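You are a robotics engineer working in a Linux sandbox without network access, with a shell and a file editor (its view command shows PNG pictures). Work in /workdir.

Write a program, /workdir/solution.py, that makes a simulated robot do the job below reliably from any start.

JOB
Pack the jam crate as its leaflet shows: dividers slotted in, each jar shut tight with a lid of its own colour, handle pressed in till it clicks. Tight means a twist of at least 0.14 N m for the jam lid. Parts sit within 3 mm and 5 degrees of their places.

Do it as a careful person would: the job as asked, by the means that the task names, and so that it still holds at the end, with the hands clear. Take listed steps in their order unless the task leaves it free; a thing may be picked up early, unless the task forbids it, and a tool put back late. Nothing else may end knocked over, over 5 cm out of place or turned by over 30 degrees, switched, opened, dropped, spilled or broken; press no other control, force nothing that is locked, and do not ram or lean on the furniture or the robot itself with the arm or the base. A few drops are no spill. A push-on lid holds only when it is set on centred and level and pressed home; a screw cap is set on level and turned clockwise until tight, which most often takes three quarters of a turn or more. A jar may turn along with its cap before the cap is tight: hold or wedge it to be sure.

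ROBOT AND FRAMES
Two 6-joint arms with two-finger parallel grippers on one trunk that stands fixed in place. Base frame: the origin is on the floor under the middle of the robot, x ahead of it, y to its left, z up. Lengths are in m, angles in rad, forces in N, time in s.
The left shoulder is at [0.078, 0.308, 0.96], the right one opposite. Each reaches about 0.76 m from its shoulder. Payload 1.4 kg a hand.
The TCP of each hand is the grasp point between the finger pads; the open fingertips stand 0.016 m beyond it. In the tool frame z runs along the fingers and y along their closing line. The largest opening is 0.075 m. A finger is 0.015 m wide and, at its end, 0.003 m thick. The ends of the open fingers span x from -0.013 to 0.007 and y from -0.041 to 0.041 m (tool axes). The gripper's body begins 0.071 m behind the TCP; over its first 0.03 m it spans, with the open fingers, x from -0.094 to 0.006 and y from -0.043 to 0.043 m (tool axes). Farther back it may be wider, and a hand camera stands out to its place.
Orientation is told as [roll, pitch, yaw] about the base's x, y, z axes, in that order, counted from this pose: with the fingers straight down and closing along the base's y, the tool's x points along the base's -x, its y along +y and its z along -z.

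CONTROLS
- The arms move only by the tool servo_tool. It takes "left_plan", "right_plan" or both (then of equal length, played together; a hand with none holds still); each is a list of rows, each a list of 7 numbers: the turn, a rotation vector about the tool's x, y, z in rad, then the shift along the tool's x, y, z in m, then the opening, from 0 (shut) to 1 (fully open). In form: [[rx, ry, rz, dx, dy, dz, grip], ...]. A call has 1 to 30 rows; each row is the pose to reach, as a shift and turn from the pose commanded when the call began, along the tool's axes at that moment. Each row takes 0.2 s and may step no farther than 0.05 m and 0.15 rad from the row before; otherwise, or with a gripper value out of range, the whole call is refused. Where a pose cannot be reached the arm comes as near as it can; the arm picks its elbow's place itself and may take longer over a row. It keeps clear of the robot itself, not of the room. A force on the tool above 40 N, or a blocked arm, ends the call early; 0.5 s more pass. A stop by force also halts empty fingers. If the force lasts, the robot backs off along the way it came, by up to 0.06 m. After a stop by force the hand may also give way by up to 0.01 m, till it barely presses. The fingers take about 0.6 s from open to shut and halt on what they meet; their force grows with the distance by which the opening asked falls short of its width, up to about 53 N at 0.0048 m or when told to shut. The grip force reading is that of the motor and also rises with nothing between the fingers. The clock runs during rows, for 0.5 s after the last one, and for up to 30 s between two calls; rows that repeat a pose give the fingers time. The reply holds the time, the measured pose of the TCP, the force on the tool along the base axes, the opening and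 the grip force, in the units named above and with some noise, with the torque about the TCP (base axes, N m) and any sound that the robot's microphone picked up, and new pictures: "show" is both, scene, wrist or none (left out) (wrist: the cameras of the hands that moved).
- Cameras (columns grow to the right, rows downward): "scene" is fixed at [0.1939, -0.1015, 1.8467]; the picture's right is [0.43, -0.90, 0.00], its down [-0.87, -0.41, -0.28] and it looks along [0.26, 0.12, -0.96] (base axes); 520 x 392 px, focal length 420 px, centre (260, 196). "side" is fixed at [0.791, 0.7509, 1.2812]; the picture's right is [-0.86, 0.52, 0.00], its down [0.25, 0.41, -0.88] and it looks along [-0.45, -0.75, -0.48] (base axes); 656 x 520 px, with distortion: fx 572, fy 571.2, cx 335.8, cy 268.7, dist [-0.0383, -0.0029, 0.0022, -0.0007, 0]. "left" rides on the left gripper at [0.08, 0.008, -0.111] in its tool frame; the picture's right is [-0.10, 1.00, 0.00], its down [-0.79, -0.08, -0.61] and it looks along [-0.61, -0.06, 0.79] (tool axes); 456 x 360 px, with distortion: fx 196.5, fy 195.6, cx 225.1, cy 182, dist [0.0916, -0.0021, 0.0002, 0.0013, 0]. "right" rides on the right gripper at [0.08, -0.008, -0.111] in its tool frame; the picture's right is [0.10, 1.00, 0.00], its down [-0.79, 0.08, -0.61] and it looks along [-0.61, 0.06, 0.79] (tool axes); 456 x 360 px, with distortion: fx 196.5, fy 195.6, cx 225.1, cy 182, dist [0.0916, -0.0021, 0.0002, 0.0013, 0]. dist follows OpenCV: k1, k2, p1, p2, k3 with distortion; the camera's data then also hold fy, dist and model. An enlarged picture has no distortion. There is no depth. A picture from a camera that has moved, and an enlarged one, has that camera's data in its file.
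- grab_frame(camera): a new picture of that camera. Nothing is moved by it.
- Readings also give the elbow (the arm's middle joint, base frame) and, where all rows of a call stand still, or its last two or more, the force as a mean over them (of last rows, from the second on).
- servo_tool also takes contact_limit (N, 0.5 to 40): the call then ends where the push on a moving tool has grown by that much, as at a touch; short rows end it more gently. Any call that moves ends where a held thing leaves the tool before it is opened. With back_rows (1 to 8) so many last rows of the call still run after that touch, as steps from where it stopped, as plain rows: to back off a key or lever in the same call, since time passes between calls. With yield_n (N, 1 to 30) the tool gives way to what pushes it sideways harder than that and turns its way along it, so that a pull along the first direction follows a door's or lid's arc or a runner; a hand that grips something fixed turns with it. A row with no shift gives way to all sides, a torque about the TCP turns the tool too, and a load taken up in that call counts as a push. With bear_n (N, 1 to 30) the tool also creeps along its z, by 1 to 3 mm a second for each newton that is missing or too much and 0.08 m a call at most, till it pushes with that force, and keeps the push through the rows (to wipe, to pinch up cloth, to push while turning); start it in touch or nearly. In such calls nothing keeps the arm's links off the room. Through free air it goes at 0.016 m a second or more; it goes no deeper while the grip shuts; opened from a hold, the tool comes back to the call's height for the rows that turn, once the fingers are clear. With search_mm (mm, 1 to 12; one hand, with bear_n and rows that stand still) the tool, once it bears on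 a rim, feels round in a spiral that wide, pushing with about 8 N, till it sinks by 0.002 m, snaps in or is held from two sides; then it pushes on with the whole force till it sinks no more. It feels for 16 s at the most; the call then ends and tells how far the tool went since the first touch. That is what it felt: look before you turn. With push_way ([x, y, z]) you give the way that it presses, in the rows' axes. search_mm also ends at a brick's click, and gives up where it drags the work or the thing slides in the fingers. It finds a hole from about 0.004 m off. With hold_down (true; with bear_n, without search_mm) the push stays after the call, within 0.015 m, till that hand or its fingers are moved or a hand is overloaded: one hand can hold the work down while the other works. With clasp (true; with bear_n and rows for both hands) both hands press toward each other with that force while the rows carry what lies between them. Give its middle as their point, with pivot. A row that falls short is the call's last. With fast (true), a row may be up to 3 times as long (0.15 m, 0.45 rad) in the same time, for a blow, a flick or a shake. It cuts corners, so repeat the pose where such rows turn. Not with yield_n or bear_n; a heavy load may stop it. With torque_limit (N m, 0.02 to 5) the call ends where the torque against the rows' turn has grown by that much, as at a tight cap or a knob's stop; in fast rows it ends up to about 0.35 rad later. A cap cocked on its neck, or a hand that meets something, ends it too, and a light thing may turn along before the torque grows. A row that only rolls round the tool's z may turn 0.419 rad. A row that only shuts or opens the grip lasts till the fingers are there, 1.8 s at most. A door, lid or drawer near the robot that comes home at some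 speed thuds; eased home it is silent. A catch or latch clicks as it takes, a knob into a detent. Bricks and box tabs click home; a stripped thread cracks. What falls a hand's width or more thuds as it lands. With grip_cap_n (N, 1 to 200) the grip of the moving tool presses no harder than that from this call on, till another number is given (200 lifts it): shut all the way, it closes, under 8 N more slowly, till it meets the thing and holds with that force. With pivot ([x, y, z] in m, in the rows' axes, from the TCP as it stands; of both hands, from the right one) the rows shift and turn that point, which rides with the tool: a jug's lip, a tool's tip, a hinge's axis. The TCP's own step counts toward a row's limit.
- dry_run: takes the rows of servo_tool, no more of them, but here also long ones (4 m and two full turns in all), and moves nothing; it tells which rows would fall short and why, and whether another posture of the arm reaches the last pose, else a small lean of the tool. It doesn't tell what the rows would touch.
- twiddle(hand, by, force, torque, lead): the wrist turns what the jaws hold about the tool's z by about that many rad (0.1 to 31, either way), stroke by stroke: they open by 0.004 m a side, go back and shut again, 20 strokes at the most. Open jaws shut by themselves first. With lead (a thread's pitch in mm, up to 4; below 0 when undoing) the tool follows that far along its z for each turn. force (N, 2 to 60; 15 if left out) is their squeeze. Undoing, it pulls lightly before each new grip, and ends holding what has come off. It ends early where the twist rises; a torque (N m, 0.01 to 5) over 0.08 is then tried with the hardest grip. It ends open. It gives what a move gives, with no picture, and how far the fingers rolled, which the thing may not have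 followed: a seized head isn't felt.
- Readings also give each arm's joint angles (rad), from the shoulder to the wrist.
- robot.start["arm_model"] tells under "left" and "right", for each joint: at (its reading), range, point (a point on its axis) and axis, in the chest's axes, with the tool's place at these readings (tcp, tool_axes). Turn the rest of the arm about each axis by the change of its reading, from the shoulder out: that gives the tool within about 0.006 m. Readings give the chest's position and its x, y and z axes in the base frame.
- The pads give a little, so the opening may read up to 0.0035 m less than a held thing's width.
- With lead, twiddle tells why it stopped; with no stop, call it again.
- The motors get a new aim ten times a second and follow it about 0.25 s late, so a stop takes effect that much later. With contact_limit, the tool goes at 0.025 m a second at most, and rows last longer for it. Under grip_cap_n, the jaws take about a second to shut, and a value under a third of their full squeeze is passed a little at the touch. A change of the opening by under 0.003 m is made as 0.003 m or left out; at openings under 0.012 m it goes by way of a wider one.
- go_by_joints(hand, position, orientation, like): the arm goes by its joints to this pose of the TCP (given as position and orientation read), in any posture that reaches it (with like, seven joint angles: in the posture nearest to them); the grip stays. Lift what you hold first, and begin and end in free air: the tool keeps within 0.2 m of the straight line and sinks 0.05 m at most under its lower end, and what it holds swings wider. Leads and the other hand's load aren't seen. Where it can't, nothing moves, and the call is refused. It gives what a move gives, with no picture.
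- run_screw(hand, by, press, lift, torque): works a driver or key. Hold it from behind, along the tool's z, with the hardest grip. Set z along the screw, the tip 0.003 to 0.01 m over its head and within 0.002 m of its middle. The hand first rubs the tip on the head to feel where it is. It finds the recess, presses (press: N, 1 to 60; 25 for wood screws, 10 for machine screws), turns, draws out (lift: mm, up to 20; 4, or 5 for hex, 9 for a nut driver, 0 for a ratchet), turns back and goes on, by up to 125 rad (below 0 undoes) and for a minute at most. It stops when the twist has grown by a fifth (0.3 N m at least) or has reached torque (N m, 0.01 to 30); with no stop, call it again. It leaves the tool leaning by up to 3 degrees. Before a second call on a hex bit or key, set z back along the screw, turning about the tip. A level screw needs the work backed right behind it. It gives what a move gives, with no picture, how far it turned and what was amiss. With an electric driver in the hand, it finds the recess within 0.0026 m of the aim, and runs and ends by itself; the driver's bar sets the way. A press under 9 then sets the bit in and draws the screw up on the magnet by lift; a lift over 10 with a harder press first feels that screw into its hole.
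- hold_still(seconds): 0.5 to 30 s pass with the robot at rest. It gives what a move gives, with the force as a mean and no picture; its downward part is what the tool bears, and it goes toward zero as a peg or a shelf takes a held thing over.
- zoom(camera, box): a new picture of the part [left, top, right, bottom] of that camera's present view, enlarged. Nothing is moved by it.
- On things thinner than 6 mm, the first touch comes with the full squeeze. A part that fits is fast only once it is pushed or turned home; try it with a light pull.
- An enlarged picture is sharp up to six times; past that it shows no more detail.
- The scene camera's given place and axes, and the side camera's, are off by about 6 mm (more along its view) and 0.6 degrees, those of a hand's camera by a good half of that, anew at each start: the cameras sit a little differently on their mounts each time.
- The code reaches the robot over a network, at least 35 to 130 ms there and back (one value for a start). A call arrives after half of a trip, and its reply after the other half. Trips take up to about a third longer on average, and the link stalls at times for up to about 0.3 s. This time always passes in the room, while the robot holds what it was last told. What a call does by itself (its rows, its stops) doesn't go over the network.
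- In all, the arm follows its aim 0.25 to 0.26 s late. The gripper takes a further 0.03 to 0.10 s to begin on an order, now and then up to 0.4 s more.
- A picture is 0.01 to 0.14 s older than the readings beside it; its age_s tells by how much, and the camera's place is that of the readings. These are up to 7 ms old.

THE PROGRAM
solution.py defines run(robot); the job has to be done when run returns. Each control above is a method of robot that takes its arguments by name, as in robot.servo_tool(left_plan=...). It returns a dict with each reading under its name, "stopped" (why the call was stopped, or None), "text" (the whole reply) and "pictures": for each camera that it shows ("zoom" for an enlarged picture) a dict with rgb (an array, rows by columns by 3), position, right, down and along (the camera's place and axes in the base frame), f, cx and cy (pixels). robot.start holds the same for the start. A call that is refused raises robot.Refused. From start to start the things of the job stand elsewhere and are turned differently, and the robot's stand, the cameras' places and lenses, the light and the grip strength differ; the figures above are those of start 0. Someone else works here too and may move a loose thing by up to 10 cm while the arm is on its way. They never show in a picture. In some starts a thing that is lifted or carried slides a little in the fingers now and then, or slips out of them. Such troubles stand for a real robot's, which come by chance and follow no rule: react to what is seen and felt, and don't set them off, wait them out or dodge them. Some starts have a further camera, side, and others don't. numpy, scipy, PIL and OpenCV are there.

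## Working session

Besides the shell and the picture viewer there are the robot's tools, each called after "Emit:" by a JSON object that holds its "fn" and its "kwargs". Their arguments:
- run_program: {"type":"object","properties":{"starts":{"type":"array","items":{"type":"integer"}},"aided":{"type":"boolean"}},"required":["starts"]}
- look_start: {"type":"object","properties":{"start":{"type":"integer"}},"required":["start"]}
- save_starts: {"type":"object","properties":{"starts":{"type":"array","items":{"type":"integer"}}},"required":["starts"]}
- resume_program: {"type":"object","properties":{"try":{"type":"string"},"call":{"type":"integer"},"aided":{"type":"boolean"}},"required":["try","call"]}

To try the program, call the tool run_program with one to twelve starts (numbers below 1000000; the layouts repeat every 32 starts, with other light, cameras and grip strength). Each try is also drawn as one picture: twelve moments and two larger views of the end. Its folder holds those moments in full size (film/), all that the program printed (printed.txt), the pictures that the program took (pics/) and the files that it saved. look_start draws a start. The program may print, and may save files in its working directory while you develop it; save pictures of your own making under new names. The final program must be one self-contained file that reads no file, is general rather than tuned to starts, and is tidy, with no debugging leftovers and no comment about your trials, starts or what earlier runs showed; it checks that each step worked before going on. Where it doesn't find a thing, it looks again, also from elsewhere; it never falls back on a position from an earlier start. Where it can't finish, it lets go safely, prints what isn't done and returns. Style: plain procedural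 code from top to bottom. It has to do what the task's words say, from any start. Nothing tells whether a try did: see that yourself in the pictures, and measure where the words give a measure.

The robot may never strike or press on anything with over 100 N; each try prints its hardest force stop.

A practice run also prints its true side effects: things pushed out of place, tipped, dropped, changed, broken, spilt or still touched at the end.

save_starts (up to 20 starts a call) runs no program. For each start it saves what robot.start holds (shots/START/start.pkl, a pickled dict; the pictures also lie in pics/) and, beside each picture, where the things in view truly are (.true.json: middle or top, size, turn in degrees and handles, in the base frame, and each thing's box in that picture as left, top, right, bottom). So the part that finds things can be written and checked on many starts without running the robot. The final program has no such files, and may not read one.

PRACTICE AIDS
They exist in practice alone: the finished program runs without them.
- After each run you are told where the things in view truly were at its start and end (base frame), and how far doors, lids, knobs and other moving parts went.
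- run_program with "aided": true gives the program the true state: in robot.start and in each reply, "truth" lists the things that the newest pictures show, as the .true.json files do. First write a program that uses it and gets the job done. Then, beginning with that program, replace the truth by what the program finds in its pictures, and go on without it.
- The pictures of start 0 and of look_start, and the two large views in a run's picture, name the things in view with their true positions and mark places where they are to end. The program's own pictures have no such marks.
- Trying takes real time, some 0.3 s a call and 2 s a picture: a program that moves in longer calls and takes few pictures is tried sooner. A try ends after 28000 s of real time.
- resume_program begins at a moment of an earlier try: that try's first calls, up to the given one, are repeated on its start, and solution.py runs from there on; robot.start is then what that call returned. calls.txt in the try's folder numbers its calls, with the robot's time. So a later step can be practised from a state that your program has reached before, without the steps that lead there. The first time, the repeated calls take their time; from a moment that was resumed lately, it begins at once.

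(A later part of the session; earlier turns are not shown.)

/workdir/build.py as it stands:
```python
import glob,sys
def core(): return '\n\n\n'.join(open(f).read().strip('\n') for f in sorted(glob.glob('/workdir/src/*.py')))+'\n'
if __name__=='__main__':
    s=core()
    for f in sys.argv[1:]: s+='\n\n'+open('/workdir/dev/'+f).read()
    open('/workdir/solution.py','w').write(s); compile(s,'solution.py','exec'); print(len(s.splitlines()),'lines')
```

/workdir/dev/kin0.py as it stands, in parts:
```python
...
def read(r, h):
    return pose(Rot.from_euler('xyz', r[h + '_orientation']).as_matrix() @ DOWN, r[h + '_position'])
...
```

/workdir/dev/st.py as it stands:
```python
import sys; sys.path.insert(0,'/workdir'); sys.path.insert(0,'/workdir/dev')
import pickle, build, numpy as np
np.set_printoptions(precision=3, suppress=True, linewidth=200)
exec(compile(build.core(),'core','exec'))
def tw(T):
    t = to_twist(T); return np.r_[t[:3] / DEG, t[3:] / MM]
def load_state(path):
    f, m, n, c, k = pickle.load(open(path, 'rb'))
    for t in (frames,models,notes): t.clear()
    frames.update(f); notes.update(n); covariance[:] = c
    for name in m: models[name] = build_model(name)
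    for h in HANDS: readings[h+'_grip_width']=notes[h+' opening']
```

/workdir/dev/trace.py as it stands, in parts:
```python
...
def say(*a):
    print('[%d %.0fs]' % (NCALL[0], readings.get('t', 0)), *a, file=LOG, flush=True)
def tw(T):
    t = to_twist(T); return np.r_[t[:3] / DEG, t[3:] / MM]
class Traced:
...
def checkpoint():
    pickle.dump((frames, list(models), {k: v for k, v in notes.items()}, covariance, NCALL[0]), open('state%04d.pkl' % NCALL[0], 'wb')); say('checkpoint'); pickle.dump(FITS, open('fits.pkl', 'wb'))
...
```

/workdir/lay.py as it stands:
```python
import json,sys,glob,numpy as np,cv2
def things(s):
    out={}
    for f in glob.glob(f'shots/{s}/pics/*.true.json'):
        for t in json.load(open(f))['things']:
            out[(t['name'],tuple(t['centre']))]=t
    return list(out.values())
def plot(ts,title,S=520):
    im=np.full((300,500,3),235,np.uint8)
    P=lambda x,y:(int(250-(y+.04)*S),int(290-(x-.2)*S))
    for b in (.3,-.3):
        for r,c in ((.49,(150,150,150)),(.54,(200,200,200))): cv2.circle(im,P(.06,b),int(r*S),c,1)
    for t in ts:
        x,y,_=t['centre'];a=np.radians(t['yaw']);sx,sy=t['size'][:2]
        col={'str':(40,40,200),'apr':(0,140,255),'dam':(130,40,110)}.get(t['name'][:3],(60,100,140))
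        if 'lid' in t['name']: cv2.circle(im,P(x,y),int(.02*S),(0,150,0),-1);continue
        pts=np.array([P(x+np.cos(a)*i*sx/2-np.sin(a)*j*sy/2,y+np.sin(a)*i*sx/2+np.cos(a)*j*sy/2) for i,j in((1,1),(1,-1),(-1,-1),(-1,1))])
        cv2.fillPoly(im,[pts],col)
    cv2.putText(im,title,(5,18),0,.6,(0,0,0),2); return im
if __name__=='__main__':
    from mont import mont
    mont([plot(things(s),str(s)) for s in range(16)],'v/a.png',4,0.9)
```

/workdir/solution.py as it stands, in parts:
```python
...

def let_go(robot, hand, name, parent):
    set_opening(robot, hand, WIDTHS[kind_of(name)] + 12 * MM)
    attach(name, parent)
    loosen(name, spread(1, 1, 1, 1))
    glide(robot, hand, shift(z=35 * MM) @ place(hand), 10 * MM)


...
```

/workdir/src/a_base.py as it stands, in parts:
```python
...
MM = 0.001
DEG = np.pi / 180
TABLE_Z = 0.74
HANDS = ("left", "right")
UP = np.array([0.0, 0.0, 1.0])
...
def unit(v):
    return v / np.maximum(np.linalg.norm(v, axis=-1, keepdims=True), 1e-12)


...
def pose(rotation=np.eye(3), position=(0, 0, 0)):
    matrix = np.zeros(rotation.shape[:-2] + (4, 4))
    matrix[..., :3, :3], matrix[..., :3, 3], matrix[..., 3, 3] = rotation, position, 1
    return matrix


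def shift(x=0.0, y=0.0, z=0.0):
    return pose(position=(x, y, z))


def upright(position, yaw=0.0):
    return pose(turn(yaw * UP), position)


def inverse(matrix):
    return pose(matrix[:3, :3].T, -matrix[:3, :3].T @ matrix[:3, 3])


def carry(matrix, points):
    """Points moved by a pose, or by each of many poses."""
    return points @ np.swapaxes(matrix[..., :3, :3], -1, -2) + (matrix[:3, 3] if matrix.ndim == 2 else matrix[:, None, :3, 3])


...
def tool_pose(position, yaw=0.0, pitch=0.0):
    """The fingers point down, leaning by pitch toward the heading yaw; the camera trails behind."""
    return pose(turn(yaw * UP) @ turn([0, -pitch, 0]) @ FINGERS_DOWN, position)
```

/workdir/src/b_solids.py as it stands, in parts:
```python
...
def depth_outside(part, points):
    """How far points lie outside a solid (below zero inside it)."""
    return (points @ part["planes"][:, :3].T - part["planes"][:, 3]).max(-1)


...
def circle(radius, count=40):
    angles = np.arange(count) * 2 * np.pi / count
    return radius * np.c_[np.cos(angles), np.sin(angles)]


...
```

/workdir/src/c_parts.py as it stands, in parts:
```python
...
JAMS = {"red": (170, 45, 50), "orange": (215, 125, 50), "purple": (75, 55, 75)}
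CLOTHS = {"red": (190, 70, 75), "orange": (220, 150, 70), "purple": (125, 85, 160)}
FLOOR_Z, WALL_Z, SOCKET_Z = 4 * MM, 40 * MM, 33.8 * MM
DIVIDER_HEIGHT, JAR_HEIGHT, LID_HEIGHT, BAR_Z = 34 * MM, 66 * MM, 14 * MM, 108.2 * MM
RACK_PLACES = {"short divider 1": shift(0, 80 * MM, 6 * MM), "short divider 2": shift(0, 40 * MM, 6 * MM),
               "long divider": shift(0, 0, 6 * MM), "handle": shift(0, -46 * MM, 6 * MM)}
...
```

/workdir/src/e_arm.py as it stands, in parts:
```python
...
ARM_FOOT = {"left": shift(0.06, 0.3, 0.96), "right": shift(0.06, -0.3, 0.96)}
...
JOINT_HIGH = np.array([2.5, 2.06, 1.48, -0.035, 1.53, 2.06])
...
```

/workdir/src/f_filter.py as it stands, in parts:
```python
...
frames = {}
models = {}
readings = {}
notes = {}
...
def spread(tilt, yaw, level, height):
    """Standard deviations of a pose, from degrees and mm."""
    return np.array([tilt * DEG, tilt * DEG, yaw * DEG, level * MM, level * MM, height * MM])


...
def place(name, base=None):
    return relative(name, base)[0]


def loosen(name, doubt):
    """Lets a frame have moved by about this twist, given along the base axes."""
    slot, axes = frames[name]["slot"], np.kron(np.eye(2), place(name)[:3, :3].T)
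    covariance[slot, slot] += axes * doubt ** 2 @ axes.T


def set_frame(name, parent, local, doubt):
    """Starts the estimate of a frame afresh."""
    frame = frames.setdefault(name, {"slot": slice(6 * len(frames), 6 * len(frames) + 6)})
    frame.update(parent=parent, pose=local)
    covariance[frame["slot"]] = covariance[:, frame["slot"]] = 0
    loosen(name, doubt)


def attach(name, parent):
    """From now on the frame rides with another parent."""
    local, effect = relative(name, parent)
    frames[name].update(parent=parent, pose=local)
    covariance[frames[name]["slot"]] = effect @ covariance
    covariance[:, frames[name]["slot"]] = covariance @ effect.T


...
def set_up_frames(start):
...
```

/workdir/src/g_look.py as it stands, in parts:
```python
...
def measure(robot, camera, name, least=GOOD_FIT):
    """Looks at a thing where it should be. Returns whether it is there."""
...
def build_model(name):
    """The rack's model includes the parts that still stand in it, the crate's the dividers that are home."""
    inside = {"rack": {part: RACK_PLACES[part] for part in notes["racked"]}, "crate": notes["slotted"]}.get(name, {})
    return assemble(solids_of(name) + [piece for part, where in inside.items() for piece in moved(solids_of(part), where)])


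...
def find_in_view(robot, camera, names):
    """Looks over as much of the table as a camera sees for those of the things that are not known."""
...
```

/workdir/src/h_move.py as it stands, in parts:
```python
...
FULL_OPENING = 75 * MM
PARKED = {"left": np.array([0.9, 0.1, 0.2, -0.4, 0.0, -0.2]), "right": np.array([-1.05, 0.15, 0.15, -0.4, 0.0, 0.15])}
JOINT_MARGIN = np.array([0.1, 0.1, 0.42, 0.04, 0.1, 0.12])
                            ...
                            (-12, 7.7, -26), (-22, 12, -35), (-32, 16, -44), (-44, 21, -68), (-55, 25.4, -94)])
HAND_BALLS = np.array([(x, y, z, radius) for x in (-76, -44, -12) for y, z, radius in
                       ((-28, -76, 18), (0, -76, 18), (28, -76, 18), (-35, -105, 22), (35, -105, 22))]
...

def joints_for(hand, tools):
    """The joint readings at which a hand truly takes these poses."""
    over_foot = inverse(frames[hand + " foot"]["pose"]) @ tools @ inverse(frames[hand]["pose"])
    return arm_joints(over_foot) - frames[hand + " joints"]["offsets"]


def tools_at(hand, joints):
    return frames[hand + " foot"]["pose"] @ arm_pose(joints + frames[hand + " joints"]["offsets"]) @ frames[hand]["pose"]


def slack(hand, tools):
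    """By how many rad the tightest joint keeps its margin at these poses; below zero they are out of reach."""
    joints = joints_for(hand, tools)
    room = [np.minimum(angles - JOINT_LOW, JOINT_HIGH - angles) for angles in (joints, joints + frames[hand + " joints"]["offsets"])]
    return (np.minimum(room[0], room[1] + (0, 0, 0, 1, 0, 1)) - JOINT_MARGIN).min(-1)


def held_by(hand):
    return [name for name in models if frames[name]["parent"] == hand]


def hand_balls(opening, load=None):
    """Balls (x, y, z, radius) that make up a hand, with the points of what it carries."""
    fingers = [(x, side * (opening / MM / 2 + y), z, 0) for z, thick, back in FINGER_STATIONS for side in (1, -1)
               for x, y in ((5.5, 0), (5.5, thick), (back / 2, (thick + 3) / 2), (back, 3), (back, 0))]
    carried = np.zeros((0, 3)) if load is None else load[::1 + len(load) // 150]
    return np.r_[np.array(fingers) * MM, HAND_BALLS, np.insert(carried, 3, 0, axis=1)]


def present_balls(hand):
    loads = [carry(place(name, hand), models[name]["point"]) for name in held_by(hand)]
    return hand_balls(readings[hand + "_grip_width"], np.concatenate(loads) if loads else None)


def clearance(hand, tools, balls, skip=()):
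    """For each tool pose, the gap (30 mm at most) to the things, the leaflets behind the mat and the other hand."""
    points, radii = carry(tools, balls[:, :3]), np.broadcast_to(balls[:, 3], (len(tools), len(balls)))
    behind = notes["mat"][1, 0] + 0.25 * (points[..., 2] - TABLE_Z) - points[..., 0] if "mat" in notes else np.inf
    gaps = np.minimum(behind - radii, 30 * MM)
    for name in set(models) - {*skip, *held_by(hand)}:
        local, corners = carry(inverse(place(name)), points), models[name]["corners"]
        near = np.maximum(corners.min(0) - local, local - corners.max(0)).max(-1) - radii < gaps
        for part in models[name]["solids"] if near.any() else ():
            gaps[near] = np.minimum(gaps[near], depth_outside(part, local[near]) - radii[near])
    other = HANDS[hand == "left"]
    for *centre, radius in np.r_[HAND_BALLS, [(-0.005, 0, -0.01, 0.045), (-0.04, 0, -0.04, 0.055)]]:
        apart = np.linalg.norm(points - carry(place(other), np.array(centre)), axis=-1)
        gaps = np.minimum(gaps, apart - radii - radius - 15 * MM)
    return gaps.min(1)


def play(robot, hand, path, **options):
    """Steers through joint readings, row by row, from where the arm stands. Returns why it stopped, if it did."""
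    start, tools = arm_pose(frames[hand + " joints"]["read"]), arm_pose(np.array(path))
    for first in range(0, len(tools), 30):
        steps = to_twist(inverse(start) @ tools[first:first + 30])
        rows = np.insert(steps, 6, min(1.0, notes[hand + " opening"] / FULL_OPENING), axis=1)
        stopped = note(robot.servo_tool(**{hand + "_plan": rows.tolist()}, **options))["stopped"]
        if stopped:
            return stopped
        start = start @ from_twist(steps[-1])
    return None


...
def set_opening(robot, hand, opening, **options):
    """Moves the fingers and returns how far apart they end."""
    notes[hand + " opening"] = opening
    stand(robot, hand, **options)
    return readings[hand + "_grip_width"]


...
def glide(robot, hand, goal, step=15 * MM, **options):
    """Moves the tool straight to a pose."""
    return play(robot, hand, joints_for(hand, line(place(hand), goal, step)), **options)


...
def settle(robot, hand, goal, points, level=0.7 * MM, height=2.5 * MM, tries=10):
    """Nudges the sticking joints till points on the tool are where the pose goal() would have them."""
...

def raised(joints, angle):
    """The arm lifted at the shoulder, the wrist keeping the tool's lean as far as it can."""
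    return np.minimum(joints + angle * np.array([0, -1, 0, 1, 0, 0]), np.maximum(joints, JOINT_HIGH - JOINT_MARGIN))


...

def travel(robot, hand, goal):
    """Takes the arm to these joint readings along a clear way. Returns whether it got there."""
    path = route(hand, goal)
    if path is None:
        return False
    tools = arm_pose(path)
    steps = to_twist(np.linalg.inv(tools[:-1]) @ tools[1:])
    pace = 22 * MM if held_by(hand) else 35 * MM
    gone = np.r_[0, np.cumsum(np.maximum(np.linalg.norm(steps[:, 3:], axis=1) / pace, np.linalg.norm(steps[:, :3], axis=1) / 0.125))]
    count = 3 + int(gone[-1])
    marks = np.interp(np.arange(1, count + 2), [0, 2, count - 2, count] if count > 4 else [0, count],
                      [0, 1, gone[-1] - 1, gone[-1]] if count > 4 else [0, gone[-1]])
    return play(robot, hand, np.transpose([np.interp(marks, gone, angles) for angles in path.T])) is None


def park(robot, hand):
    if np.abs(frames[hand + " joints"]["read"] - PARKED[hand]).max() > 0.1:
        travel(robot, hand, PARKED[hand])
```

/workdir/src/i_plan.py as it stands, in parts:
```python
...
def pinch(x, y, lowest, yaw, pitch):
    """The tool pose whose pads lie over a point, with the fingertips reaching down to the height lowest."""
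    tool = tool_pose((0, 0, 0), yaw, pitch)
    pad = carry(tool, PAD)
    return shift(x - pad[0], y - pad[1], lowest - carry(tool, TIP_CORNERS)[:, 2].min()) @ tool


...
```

View /workdir/v/a.png

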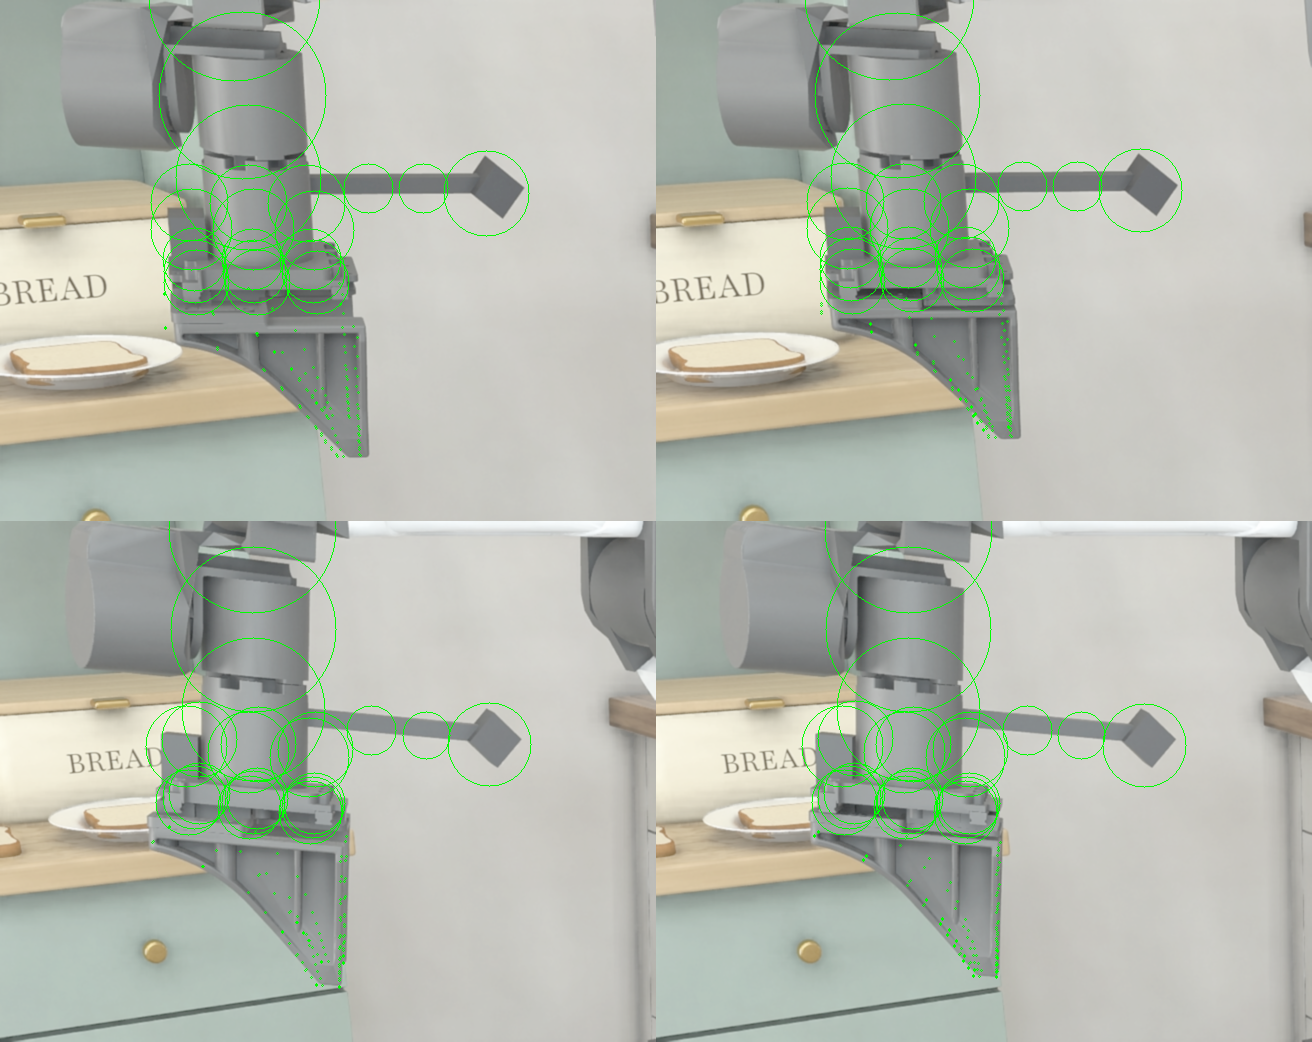

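```bash
cd /workdir
cat > t4.py <<'E'
exec(open('/workdir/dev/st.py').read())
from lay import things
for h in HANDS:
    frames[h+' foot']={'pose':ARM_FOOT[h]}; frames[h+' joints']={'offsets':np.zeros(6)}; frames[h]={'pose':np.eye(4)}
P=np.arange(0,51,5)
def minpitch(h,C,x,y,z,yaws,need=0.1):
    for p in P:
        T=np.array([C@pinch(x,y,z,a,p*DEG) for a in yaws])
        if (slack(h,T)>need).any(): return p
    return 99
def stroke(h,C,x,y,span):
    for p in P:
        T=np.array([C@pinch(x,y,.06,a*DEG,p*DEG) for a in range(0,360,5)]); ok=slack(h,T)>0.05
        if max(np.convolve(np.r_[ok,ok].astype(int),np.ones(span//5+1),'valid'))>span//5: return p
    return 99
for s in range(16):
    c=[t for t in things(s) if 'crate' in t['name']][0]; C=upright((*c['centre'][:2],TABLE_Z),c['yaw']*DEG)
    if C[1,0]<0 and abs(C[1,0])>.7: C=C@upright((0,0,0),np.pi)
    r=[np.hypot(*(C[:2,3]-ARM_FOOT[h][:2,3])) for h in HANDS]
    print(s,np.array(c['centre'][:2]),c['yaw'],np.array(r),
      'short',[minpitch('right',C,x,-.013*np.sign(C[0,1]),.07,(np.pi/2,-np.pi/2)) for x in (-.0285,.0285)],
      'long',[minpitch('right',C,x,0,.07,(0,np.pi)) for x in (0,-.045)],
      'handle',[minpitch('right',C,x,0,.15,(0,np.pi)) for x in (0,-.03)],
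      'lids R',[stroke('right',C,x,y,70) for x in (-.057,0,.057) for y in(-.029,.029)],'L',[stroke('left',C,x,y,70) for x in (-.057,0,.057) for y in(-.029,.029)])
E
python3 t4.py | sed 's/np.int64(\([0-9]*\))/\1/g'
```

```text
0 [ 0.604 -0.107] -84.0 [0.679 0.577] short [25, 30] long [99, 99] handle [99, 99] lids R [35, 20, 40, 25, 45, 25] L [99, 99, 99, 99, 99, 45]
1 [ 0.515 -0.08 ] -90.0 [0.593 0.505] short [5, 10] long [10, 0] handle [25, 20] lids R [10, 0, 20, 0, 25, 10] L [99, 40, 40, 30, 30, 20]
2 [0.509 0.021] -87.0 [0.529 0.552] short [15, 25] long [30, 25] handle [45, 40] lids R [25, 10, 30, 15, 40, 25] L [35, 20, 25, 10, 15, 0]
3 [0.605 0.025] 79.0 [0.61  0.635] short [40, 99] long [99, 50] handle [99, 99] lids R [45, 30, 99, 40, 99, 99] L [99, 40, 50, 30, 45, 30]
4 [ 0.461 -0.09 ] -89.0 [0.559 0.453] short [0, 0] long [0, 0] handle [0, 0] lids R [0, 0, 0, 0, 10, 0] L [45, 30, 30, 20, 20, 10]
5 [ 0.505 -0.038] -93.0 [0.559 0.516] short [10, 15] long [15, 5] handle [25, 20] lids R [15, 0, 20, 5, 30, 15] L [40, 30, 35, 20, 25, 10]
6 [ 0.469 -0.043] -90.0 [0.534 0.483] short [0, 5] long [0, 0] handle [15, 5] lids R [5, 0, 10, 0, 20, 5] L [35, 25, 25, 10, 15, 0]
7 [ 0.479 -0.01 ] 8.0 [0.521 0.51 ] short [5, 30] long [15, 5] handle [20, 15] lids R [0, 0, 10, 15, 25, 30] L [10, 0, 20, 10, 30, 20]
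8 [ 0.545 -0.096] -91.0 [0.626 0.526] short [10, 15] long [25, 0] handle [40, 35] lids R [20, 0, 25, 10, 30, 15] L [99, 50, 50, 40, 45, 30]
9 [ 0.515 -0.08 ] -90.0 [0.593 0.505] short [5, 10] long [10, 0] handle [25, 20] lids R [10, 0, 20, 0, 25, 10] L [99, 40, 40, 30, 30, 20]
10 [ 0.502 -0.085] -94.0 [0.586 0.492] short [0, 10] long [5, 0] handle [15, 10] lids R [5, 0, 15, 0, 20, 10] L [50, 40, 40, 25, 30, 15]
11 [0.528 0.012] -90.0 [0.55  0.562] short [20, 30] long [35, 30] handle [45, 40] lids R [25, 10, 35, 20, 45, 30] L [40, 25, 30, 15, 20, 10]
12 [0.522 0.008] 7.0 [0.547 0.555] short [25, 99] long [25, 15] handle [30, 25] lids R [5, 15, 20, 30, 35, 45] L [15, 5, 25, 15, 40, 30]
13 [ 0.625 -0.09 ] 92.0 [0.687 0.603] short [30, 35] long [99, 99] handle [99, 99] lids R [40, 25, 45, 30, 99, 35] L [99, 99, 99, 99, 99, 45]
14 [ 0.551 -0.043] -86.0 [0.599 0.554] short [20, 25] long [45, 40] handle [99, 99] lids R [25, 10, 30, 15, 40, 25] L [99, 40, 45, 30, 35, 20]
15 [ 0.531 -0.106] -92.0 [0.622 0.509] short [5, 15] long [15, 0] handle [30, 25] lids R [15, 0, 20, 5, 25, 10] L [99, 50, 50, 35, 40, 25]
```

```bash
cd /workdir && python3 - <<'E'
import re
p='src/h_move.py'; s=open(p).read()
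a=s.index('HAND_BALLS = '); b=s.index('def joints_for')
s=s[:a]+'''HAND_BALLS = np.array([(x, y, -78, 11) for x in (-83, -64, -44, -24, -5) for y in (-26, 0, 26)]
                      + [(-44, 0, -105, 32), (-80, 0, -100, 16), (-44, 0, -140, 36), (-44, 0, -175, 45), (-44, 0, -215, 45),
                         (5, 0, -120, 12), (28, 0, -120, 12), (50, 0, -120, 12), (85, 0, -118, 22)]) * MM
STIFFNESS = np.array([72, 68, 70, 17, 10, 10])


'''+s[b:]
a=s.index('def clearance'); b=s.index('def play')
s=s[:a]+'''def clearance(hand, tools, balls, skip=()):
    """For each tool pose, the gap (30 mm at most) to the things and to the leaflets behind the mat."""
    points, radii = carry(tools, balls[:, :3]), np.broadcast_to(balls[:, 3], (len(tools), len(balls)))
    behind = notes["mat"][1, 0] + 0.25 * (points[..., 2] - TABLE_Z) - points[..., 0] if "mat" in notes else np.inf
    gaps = np.minimum(behind - radii, 30 * MM)
    for name in set(models) - {*skip, *held_by(hand)}:
        local, corners = carry(inverse(place(name)), points), models[name]["corners"]
        near = np.maximum(corners.min(0) - local, local - corners.max(0)).max(-1) - radii < gaps
        for part in models[name]["solids"] if near.any() else ():
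            gaps[near] = np.minimum(gaps[near], depth_outside(part, local[near]) - radii[near])
    return gaps.min(1)


'''+s[b:]
a=s.index('def raised'); b=s.index('def travel')
s=s[:a]+'''def way_up(hand, joints, top):
    """Joint readings that lift the tool to a height: straight up while the arm reaches, then from the shoulder."""
    tool = tools_at(hand, joints)
    tools = pose(position=np.arange(0, max(top - tool[2, 3], MM), 8 * MM)[:, None] * UP) @ tool
    tools = tools[:max(1, np.cumprod(slack(hand, tools) > -0.1).sum())]
    straight = joints_for(hand, tools)
    swings = np.arange(0.02, min(0.9, (top - tools[-1, 2, 3]) / 0.42), 0.02)[:, None] * (0, -1, 0, 1, 0, 0)
    return np.r_[straight, np.minimum(straight[-1] + swings, np.maximum(straight[-1], JOINT_HIGH - JOINT_MARGIN))]


def route(hand, goal):
    """The lowest clear way to these joint readings: up, across and down again. Near its ends it may be tight."""
    start, balls = frames[hand + " joints"]["read"], present_balls(hand)
    ends = tools_at(hand, np.array([start, goal]))
    end_gaps, best = clearance(hand, ends, balls), (-6 * MM, None)
    for top in ends[:, 2, 3].min() + np.arange(0, 0.32, 0.015):
        up, down = way_up(hand, start, top), way_up(hand, goal, top)[::-1]
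        across = np.linspace(up[-1], down[0], 2 + int(np.abs(down[0] - up[-1]).max() / 0.02))
        points = carry(tools_at(hand, across), balls[:, :3])
        if np.linalg.norm(points[0] - points[-1], axis=1).max() > 40 * MM and (points[..., 2] - balls[:, 3]).min() < TABLE_Z + 50 * MM:
            continue
        path = np.r_[up, across[1:-1], down]
        tools = tools_at(hand, path)
        aside = np.linalg.norm(tools[:, None, :2, 3] - ends[:, :2, 3], axis=2)
        spare = (clearance(hand, tools, balls) - np.minimum((end_gaps + 0.3 * aside - 3 * MM).min(1), 14 * MM)).min()
        if spare > 0:
            return path
        best = max(best, (spare, path), key=lambda option: option[0])
    return best[1]


'''+s[b:]
s=s.replace('''    path = route(hand, goal)
    if path is None:
        return False
''','''    if goal is not PARKED[hand]:
        park(robot, HANDS[hand == "left"])
    path = route(hand, goal)
    if path is None:
        say("no route")
        return False
''')
open(p,'w').write(s)
p='src/c_parts.py'; s=open(p).read()
s=s.replace("FLOOR_Z, WALL_Z, SOCKET_Z = 4 * MM,","FLOOR_Z, WALL_Z, SOCKET_Z = 4.7 * MM,")
open(p,'w').write(s)
E
cat > src/i_plan.py <<'E'
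# ---------------------------------------------------------------- choosing a hand and a grasp

PAD = np.array([-1, 0, 9]) * MM
TIP_CORNERS = np.array([(5.1, 0, 16), (-7.3, 0, 16)]) * MM
PITCHES = np.arange(0, 46, 5) * DEG
HEADINGS = np.arange(0, 360, 7.5) * DEG
WIDTHS = {"short": 4 * MM, "long": 4 * MM, "jar": 34 * MM, "lid": 39.7 * MM, "handle": 13.8 * MM, "crate": 7 * MM}
LIFTS = {"short": 50 * MM, "long": 50 * MM, "jar": 50 * MM, "lid": 35 * MM, "handle": 35 * MM, "crate": 25 * MM}
LID_SEAT = shift(z=54 * MM)
STROKE_STEPS = 10


def kind_of(name):
    return name.split()[0]


def pinch(x, y, lowest, yaw, pitch):
    """The tool pose whose pads lie over a point, with the fingertips reaching down to the height lowest."""
    tool = tool_pose((0, 0, 0), yaw, pitch)
    pad = carry(tool, PAD)
    return shift(x - pad[0], y - pad[1], lowest - carry(tool, TIP_CORNERS)[:, 2].min()) @ tool


def grasps_of(name):
    """Tool poses in the frame of an upright part, each with a cost; the pitch changes fastest."""
    kind = kind_of(name)
    if kind in ("jar", "lid"):
        ways = [(0, 0, 53.5 if kind == "jar" else 1.5, yaw, 0) for yaw in HEADINGS]
    elif kind == "crate":
        ways = [(x, y, 22, yaw, abs(x) / 57) for x in (-57, 0, 57) for y in (-59, 59) for yaw in (0, np.pi)]
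        ways += [(x, y, 22, yaw, 1) for x in (-87.1, 87.1) for y in (-30, 30) for yaw in (np.pi / 2, -np.pi / 2)]
    else:
        places = {"short": (-13, 13), "long": (0, -45, 45), "handle": (0, -25, 25)}[kind]
        ways = [(x, 0, BAR_Z / MM - 11 if kind == "handle" else 15, yaw, abs(x) / 15) for x in places for yaw in (0, np.pi)]
    options = [(pinch(x * MM, y * MM, lowest * MM, yaw, pitch), cost + ((pitch - 10 * DEG) / (12 * DEG)) ** 2)
               for x, y, lowest, yaw, cost in ways for pitch in PITCHES]
    return tuple(np.array(column) for column in zip(*options))


def ratings(hand, name, tools, skip=()):
    """What each of these tool poses round a part costs in reach and clearance; infinite where it won't do."""
    kind = kind_of(name)
    room = np.minimum(slack(hand, tools), slack(hand, shift(z=LIFTS[kind]) @ tools))
    gaps = np.zeros(len(tools))
    if (room > 0).any():
        gaps[room > 0] = clearance(hand, tools[room > 0], hand_balls(WIDTHS[kind] + 14 * MM), [name, *skip])
    return np.where(gaps > 0.5 * MM, 12 * (0.2 - room).clip(0) + 0.5 * (7 - gaps / MM).clip(0), np.inf)


def cheapest(plans):
    return min((plan for plan in plans if np.isfinite(plan["cost"])), key=lambda plan: plan["cost"], default=None)


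def plan_transfer(name, base, homes, extras=None):
    """The best hand and grasp to take a part from where it is to one of these poses in the frame of base."""
    grasps, costs = grasps_of(name)
    plans = []
    for hand in HANDS:
        taking = costs + ratings(hand, name, place(name) @ grasps)
        usable = np.flatnonzero(np.isfinite(taking))
        for home, extra in zip(homes, extras or itertools.repeat(0)) if len(usable) else ():
            total = extra + taking[usable] + ratings(hand, name, place(base) @ home @ grasps[usable])
            plans.append({"cost": total.min(), "hand": hand, "grasp": grasps[usable[total.argmin()]], "home": home})
    return cheapest(plans)


def plan_lid(name, jar):
    """The best hand and grasp to take a lid to a jar, such that the hand can turn it there by a whole stroke."""
    grasps, costs = grasps_of(name)
    shape = len(HEADINGS), len(PITCHES)
    plans = []
    for hand in HANDS:
        taking = (costs + ratings(hand, name, place(name) @ grasps)).reshape(shape)
        turning = ratings(hand, name, place(jar) @ LID_SEAT @ grasps, [jar]).reshape(shape)
        turning = turning + 0.3 * joints_for(hand, place(jar) @ LID_SEAT @ grasps)[:, 5].reshape(shape) ** 2
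        strokes = np.max([np.roll(turning, step, 0) for step in range(STROKE_STEPS + 1)], axis=0)
        for pitch, (first, then) in enumerate(zip(taking.argmin(0), strokes.argmin(0))):
            plans.append({"cost": taking[first, pitch] + strokes[then, pitch], "hand": hand,
                          "grasp": grasps[first * len(PITCHES) + pitch],
                          "home": LID_SEAT @ upright((0, 0, 0), HEADINGS[then] - HEADINGS[first])})
    return cheapest(plans)
E
cat > src/j_handle.py <<'E'
# ---------------------------------------------------------------- picking up and setting down

WIGGLE = np.r_[circle(1.3 * MM, 6), circle(2.6 * MM, 8)]


def height_over(name, base, home):
    return place(name, base)[2, 3] - home[2, 3]


def pick(robot, hand, name, grasp):
    """Takes a part with this grasp and lifts it. Returns whether it hangs in the hand."""
    kind = kind_of(name)
    notes[hand + " opening"] = WIDTHS[kind] + 18 * MM

    def over(height):
        return shift(z=height) @ place(name) @ grasp

    if not travel(robot, hand, joints_for(hand, over(LIFTS[kind] + 5 * MM))):
        return False
    if frames[name]["parent"] == "rack":
        measure(robot, hand, "rack")
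    if not measure(robot, hand, name):
        return False
    glide(robot, hand, over(22 * MM))
    if not measure(robot, hand, name):
        return False
    settle(robot, hand, lambda: over(20 * MM), PAD[None], level=1.2 * MM, height=4 * MM)
    glide(robot, hand, over(0), 6 * MM)
    settle(robot, hand, lambda: over(0), PAD[None], level=1.0 * MM, height=1.3 * MM, tries=5)
    measure(robot, hand, name)
    say('before close', tw(inverse(over(0)) @ place(hand)))
    width = set_opening(robot, hand, 0)
    say('width', width, readings[hand + '_grasp_force'])
    if not -4 * MM < width - WIDTHS[kind] < 2 * MM:
        return False
    attach(name, hand)
    loosen(name, spread(1, 1.5, 1.2, 0.5))
    measure(robot, hand, name)
    say('in hand', tw(grasp @ place(name, hand)))
    glide(robot, hand, shift(z=25 * MM) @ place(hand), 8 * MM)
    loosen(name, spread(0.7, 0.5, 0.3, 0.3))
    ok = measure(robot, hand, name)
    say('lifted', tw(grasp @ place(name, hand)))
    return ok


def holding_at(hand, name, base, home, height, aside=(0, 0)):
    """The tool pose that holds a part this high over its home in the frame of base."""
    return place(base) @ shift(*aside, height) @ home @ inverse(place(name, hand))


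def line_up(robot, hand, name, base, home, entry):
    """Brings the held part to just above the height entry, at which it meets base."""
    corners = models[name]["corners"]
    feet = corners[corners[:, 2] < corners[:, 2].min() + MM]
    loosen(name, spread(0.5, 0.3, 0.3, 0.3))
    if not (measure(robot, hand, base) and measure(robot, hand, name)):
        return False
    glide(robot, hand, holding_at(hand, name, base, home, entry + 6 * MM), 8 * MM)
    measure(robot, hand, base)
    ok = settle(robot, hand, lambda: holding_at(hand, name, base, home, entry + 4 * MM), carry(place(name, hand), feet))
    say('settled', ok, tw(inverse(home) @ place(name, base)))
    return True


def enter(robot, hand, name, base, home, inside):
    """Lowers the held part below the height inside; where it catches, it feels about under a light push."""
    lag, asides = 0.0, iter(WIGGLE)
    while height_over(name, base, home) > inside:
        height = height_over(name, base, home)
        step, aside = (3 * MM, (0, 0)) if lag < 7 * MM else (0.0, next(asides, None))
        if aside is None:
            return False
        if lag >= 7 * MM or "aside" not in locals().get("kept", {}):
            pass
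        glide(robot, hand, holding_at(hand, name, base, home, height - step, aside))
        lag += step - height + height_over(name, base, home)
        say('enter', tw(inverse(home) @ place(name, base)), 'lag %.1f' % (lag / MM), readings[hand + '_wrist_force'])
    return True


def let_go(robot, hand, name, parent):
    set_opening(robot, hand, WIDTHS[kind_of(name)] + 12 * MM)
    attach(name, parent)
    loosen(name, spread(1, 1, 1, 1))
    glide(robot, hand, shift(z=30 * MM) @ place(hand), 10 * MM)


def unrack(name):
    notes["racked"].remove(name)
    models["rack"], models[name] = build_model("rack"), build_model(name)
    set_frame(name, "rack", RACK_PLACES[name], np.array([0.7 * DEG, 0.1 * DEG, 0.3 * DEG, 1 * MM, 0.3 * MM, 0.1 * MM]))


def calibrate(robot, hand):
    """Learns where a hand's camera sits from the fingers, and where the hand truly is from the crate."""
    middle = place("crate")[:3, 3]
    toward = unit((middle - ARM_FOOT[hand][:3, 3]) * (1, 1, 0))
    for index, swing in enumerate((0, 0.7, -0.7)):
        tools = np.array([tool_pose(middle + 0.15 * UP - back * toward, np.arctan2(toward[1], toward[0]) + swing, pitch)
                          for back in (0.05, 0.1, 0.15) for pitch in PITCHES[:7]])
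        reachable = tools[slack(hand, tools) > 0]
        if len(reachable) and travel(robot, hand, joints_for(hand, reachable[0])):
            for opening in (30 * MM, FULL_OPENING) if index == 0 else ():
                set_opening(robot, hand, opening)
                measure(robot, hand, hand)
            measure(robot, hand, "crate")
E
python3 - <<'E'
p='/workdir/src/j_handle.py'; s=open(p).read()
a=s.index('def enter'); b=s.index('def let_go')
s=s[:a]+'''def enter(robot, hand, name, base, home, inside):
    """Lowers the held part below the height inside; where it catches, it feels about under a light push."""
    lag, aside, asides = 0.0, (0, 0), iter(WIGGLE)
    while height_over(name, base, home) > inside:
        height, step = height_over(name, base, home), 3 * MM
        if lag > 7 * MM:
            step, aside = 0.0, next(asides, None)
            if aside is None:
                return False
        glide(robot, hand, holding_at(hand, name, base, home, height - step, aside))
        lag += step - height + height_over(name, base, home)
        say('enter', tw(inverse(home) @ place(name, base)), 'lag %.1f' % (lag / MM), readings[hand + '_wrist_force'])
    return True


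def insert(robot, hand, name, home, entry):
    """Lowers the held part to its home in the crate; entry is how far above that it meets the crate."""
    if not travel(robot, hand, joints_for(hand, holding_at(hand, name, "crate", home, entry + 20 * MM))):
        return False
    for attempt in range(4):
        if not line_up(robot, hand, name, "crate", home, entry):
            return False
        if enter(robot, hand, name, "crate", home, entry - 7 * MM):
            glide(robot, hand, shift(z=-height_over(name, "crate", home) - 6 * MM) @ place(hand), 6 * MM)
        say('down', tw(inverse(home) @ place(name, "crate")), readings[hand + '_wrist_force'])
        loosen("crate", spread(0.05, 0.7, 1, 0.05))
        loosen(name, spread(0.5, 0.3, 0.3, 0.3))
        measure(robot, hand, "crate")
        measure(robot, hand, name)
        say('seen', tw(inverse(home) @ place(name, "crate")))
        if height_over(name, "crate", home) < 2.5 * MM:
            return True
        glide(robot, hand, shift(z=entry + 20 * MM - height_over(name, "crate", home)) @ place(hand), 8 * MM)
    return False


'''+s[b:]
open(p,'w').write(s)
E
cat > dev/e9.py <<'E'
JARS=[f"jar {c} {k}" for c in JAMS for k in (1,2)]; LIDS=[f"lid {c} {k}" for c in JAMS for k in (1,2)]
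def run(robot):
    robot = Traced(robot); set_up_frames(robot.start)
    for h in HANDS: park(robot,h)
    find_in_view(robot,'scene',['crate','rack',*JARS,*LIDS])
    print(len(models))
    for h in HANDS: calibrate(robot,h)
    checkpoint()
    for name,x in (('short divider 1',-28.5),('short divider 2',28.5),('long divider',0)):
        unrack(name)
        homes=[upright((x*MM,0,FLOOR_Z),a+(np.pi/2 if x else 0)) for a in (0,np.pi)]
        plan=plan_transfer(name,'crate',homes)
        if plan is None: print('no plan',name); break
        h,g,home=plan['hand'],plan['grasp'],plan['home']; say('PLAN',name,plan['cost'],h,tw(g))
        if not pick(robot,h,name,g): print('pick failed',name); break
        ok=insert(robot,h,name,home,35*MM); print(name,ok)
        if not ok: break
        let_go(robot,h,name,'crate'); measure(robot,h,'crate'); measure(robot,h,name); say('left at',tw(inverse(home)@place(name,'crate')))
        notes['slotted'][name]=home; del models[name]; models['crate']=build_model('crate')
    checkpoint()
    for name in JARS:
        col={'red':1,'orange':0,'purple':-1}[name.split()[1]]*np.sign(place('crate')[1,0]); row=(1 if name[-1]=='1' else -1)*np.sign(place('crate')[0,1])
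        homes=[upright((col*57*MM,row*28.7*MM,FLOOR_Z),a*np.pi/2) for a in range(4)]
        plan=plan_transfer(name,'crate',homes)
        if plan is None: print('no plan',name); continue
        h,g,home=plan['hand'],plan['grasp'],plan['home']; say('PLAN',name,plan['cost'],h,tw(g))
        if not pick(robot,h,name,g): print('pick failed',name); break
        ok=insert(robot,h,name,home,35*MM); print(name,ok)
        if not ok: break
        let_go(robot,h,name,'crate'); measure(robot,h,'crate'); measure(robot,h,name); say('left at',tw(inverse(home)@place(name,'crate')))
    for h in HANDS: park(robot,h)
    checkpoint()
E
python3 build.py trace.py e9.py
```

```text
1239 lines
```

Emit:
{"fn": "run_program", "kwargs": {"starts": [4,9]}}

```text
start 4: the program crashed; ended at 0 s after 0 calls; force stops 0; side effects: none; picture: runs/013_start4/film.png
truly, at the start (base frame, m): jam crate middle [0.461, -0.09, 0.76], turned -89.0 degrees; short divider middle [0.454, -0.245, 0.763], turned 5.0 degrees; short divider middle [0.458, -0.285, 0.763], turned 5.0 degrees; long divider middle [0.461, -0.325, 0.763], turned 5.0 degrees; strawberry jam jar middle [0.347, 0.103, 0.773], turned -99.0 degrees; strawberry jam jar middle [0.512, 0.195, 0.773], turned 84.0 degrees; apricot jam jar middle [0.348, 0.024, 0.773], turned 19.0 degrees; apricot jam jar middle [0.312, 0.21, 0.773], turned -170.0 degrees; damson jam jar middle [0.491, 0.115, 0.773], turned -86.0 degrees; damson jam jar middle [0.423, 0.197, 0.773], turned -3.0 degrees; jam lid middle [0.273, 0.067, 0.747], turned 46.0 degrees; jam lid middle [0.285, -0.356, 0.747], turned -107.0 degrees; jam lid middle [0.577, -0.17, 0.747], turned 99.0 degrees; jam lid middle [0.573, -0.061, 0.747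], turned 150.0 degrees; jam lid middle [0.334, -0.149, 0.747], turned 115.0 degrees; jam lid middle [0.312, -0.083, 0.747], turned -179.0 degrees
truly, at the end (base frame, m): jam crate middle [0.461, -0.09, 0.76], turned -89.0 degrees; short divider middle [0.454, -0.245, 0.763], turned 5.0 degrees; short divider middle [0.458, -0.285, 0.763], turned 5.0 degrees; long divider middle [0.461, -0.325, 0.763], turned 5.0 degrees; strawberry jam jar middle [0.347, 0.103, 0.773], turned -99.0 degrees; strawberry jam jar middle [0.512, 0.195, 0.773], turned 84.0 degrees; apricot jam jar middle [0.348, 0.024, 0.773], turned 19.0 degrees; apricot jam jar middle [0.312, 0.21, 0.773], turned -170.0 degrees; damson jam jar middle [0.491, 0.115, 0.773], turned -86.0 degrees; damson jam jar middle [0.423, 0.197, 0.773], turned -3.0 degrees; jam lid middle [0.273, 0.067, 0.747], turned 46.0 degrees; jam lid middle [0.285, -0.356, 0.747], turned -107.0 degrees; jam lid middle [0.577, -0.17, 0.747], turned 99.0 degrees; jam lid middle [0.573, -0.061, 0.747], turned 150.0 degrees; jam lid middle [0.334, -0.149, 0.747], turned 115.0 degrees; jam lid middle [0.312, -0.083, 0.747], turned -179.0 degrees
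Traceback (most recent call last):
  File "solution.py", line 1211, in run
    for h in HANDS: park(robot,h)
                    ~~~~^^^^^^^^^
  File "solution.py", line 940, in park
    travel(robot, hand, PARKED[hand])
    ~~~~~~^^^^^^^^^^^^^^^^^^^^^^^^^^^
  File "solution.py", line 924, in travel
    path = route(hand, goal)
  File "solution.py", line 905, in route
    up, down = way_up(hand, start, top), way_up(hand, goal, top)[::-1]
               ~~~~~~^^^^^^^^^^^^^^^^^^
  File "solution.py", line 894, in way_up
    straight = joints_for(hand, tools)
  File "solution.py", line 791, in joints_for
    over_foot = inverse(frames[hand + " foot"]["pose"]) @ tools @ inverse(frames[hand]["pose"])
                ~~~~~~~~~~~~~~~~~~~~~~~~~~~~~~~~~~~~~~~~^~~~~~~
ValueError: matmul: Input operand 1 has a mismatch in its core dimension 0, with gufunc signature (n?,k),(k,m?)->(n?,m?) (size 1 is different from 4)

start 9: the program crashed; ended at 0 s after 0 calls; force stops 0; side effects: none; picture: runs/013_start9/film.png
truly, at the start (base frame, m): jam crate middle [0.515, -0.08, 0.76], turned -90.0 degrees; short divider middle [0.53, -0.228, 0.763], turned 1.0 degrees; short divider middle [0.531, -0.268, 0.763], turned 1.0 degrees; long divider middle [0.532, -0.308, 0.763], turned 1.0 degrees; strawberry jam jar middle [0.319, 0.202, 0.773], turned 112.0 degrees; strawberry jam jar middle [0.505, 0.209, 0.773], turned -57.0 degrees; apricot jam jar middle [0.481, 0.104, 0.773], turned 24.0 degrees; apricot jam jar middle [0.415, 0.22, 0.773], turned -137.0 degrees; damson jam jar middle [0.562, 0.072, 0.773], turned 23.0 degrees; damson jam jar middle [0.348, 0.107, 0.773], turned 167.0 degrees; jam lid middle [0.409, -0.104, 0.747], turned -79.0 degrees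; jam lid middle [0.366, -0.387, 0.747], turned -149.0 degrees; jam lid middle [0.334, 0.013, 0.747], turned -39.0 degrees; jam lid middle [0.356, -0.22, 0.747], turned -31.0 degrees; jam lid middle [0.338, -0.291, 0.747], turned -140.0 degrees; jam lid middle [0.337, -0.105, 0.747], turned -120.0 degrees
truly, at the end (base frame, m): jam crate middle [0.515, -0.08, 0.76], turned -90.0 degrees; short divider middle [0.53, -0.228, 0.763], turned 1.0 degrees; short divider middle [0.531, -0.268, 0.763], turned 1.0 degrees; long divider middle [0.532, -0.308, 0.763], turned 1.0 degrees; strawberry jam jar middle [0.319, 0.202, 0.773], turned 112.0 degrees; strawberry jam jar middle [0.505, 0.209, 0.773], turned -57.0 degrees; apricot jam jar middle [0.481, 0.104, 0.773], turned 24.0 degrees; apricot jam jar middle [0.415, 0.22, 0.773], turned -137.0 degrees; damson jam jar middle [0.562, 0.072, 0.773], turned 23.0 degrees; damson jam jar middle [0.348, 0.107, 0.773], turned 167.0 degrees; jam lid middle [0.409, -0.104, 0.747], turned -79.0 degrees; jam lid middle [0.366, -0.387, 0.747], turned -149.0 degrees; jam lid middle [0.334, 0.013, 0.747], turned -39.0 degrees; jam lid middle [0.356, -0.22, 0.747], turned -31.0 degrees; jam lid middle [0.338, -0.291, 0.747], turned -140.0 degrees; jam lid middle [0.337, -0.105, 0.747], turned -120.0 degrees
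Traceback (most recent call last):
  File "solution.py", line 1211, in run
    for h in HANDS: park(robot,h)
                    ~~~~^^^^^^^^^
  File "solution.py", line 940, in park
    travel(robot, hand, PARKED[hand])
    ~~~~~~^^^^^^^^^^^^^^^^^^^^^^^^^^^
  File "solution.py", line 924, in travel
    path = route(hand, goal)
  File "solution.py", line 905, in route
    up, down = way_up(hand, start, top), way_up(hand, goal, top)[::-1]
               ~~~~~~^^^^^^^^^^^^^^^^^^
  File "solution.py", line 894, in way_up
    straight = joints_for(hand, tools)
  File "solution.py", line 791, in joints_for
    over_foot = inverse(frames[hand + " foot"]["pose"]) @ tools @ inverse(frames[hand]["pose"])
                ~~~~~~~~~~~~~~~~~~~~~~~~~~~~~~~~~~~~~~~~^~~~~~~
ValueError: matmul: Input operand 1 has a mismatch in its core dimension 0, with gufunc signature (n?,k),(k,m?)->(n?,m?) (size 1 is different from 4)
```

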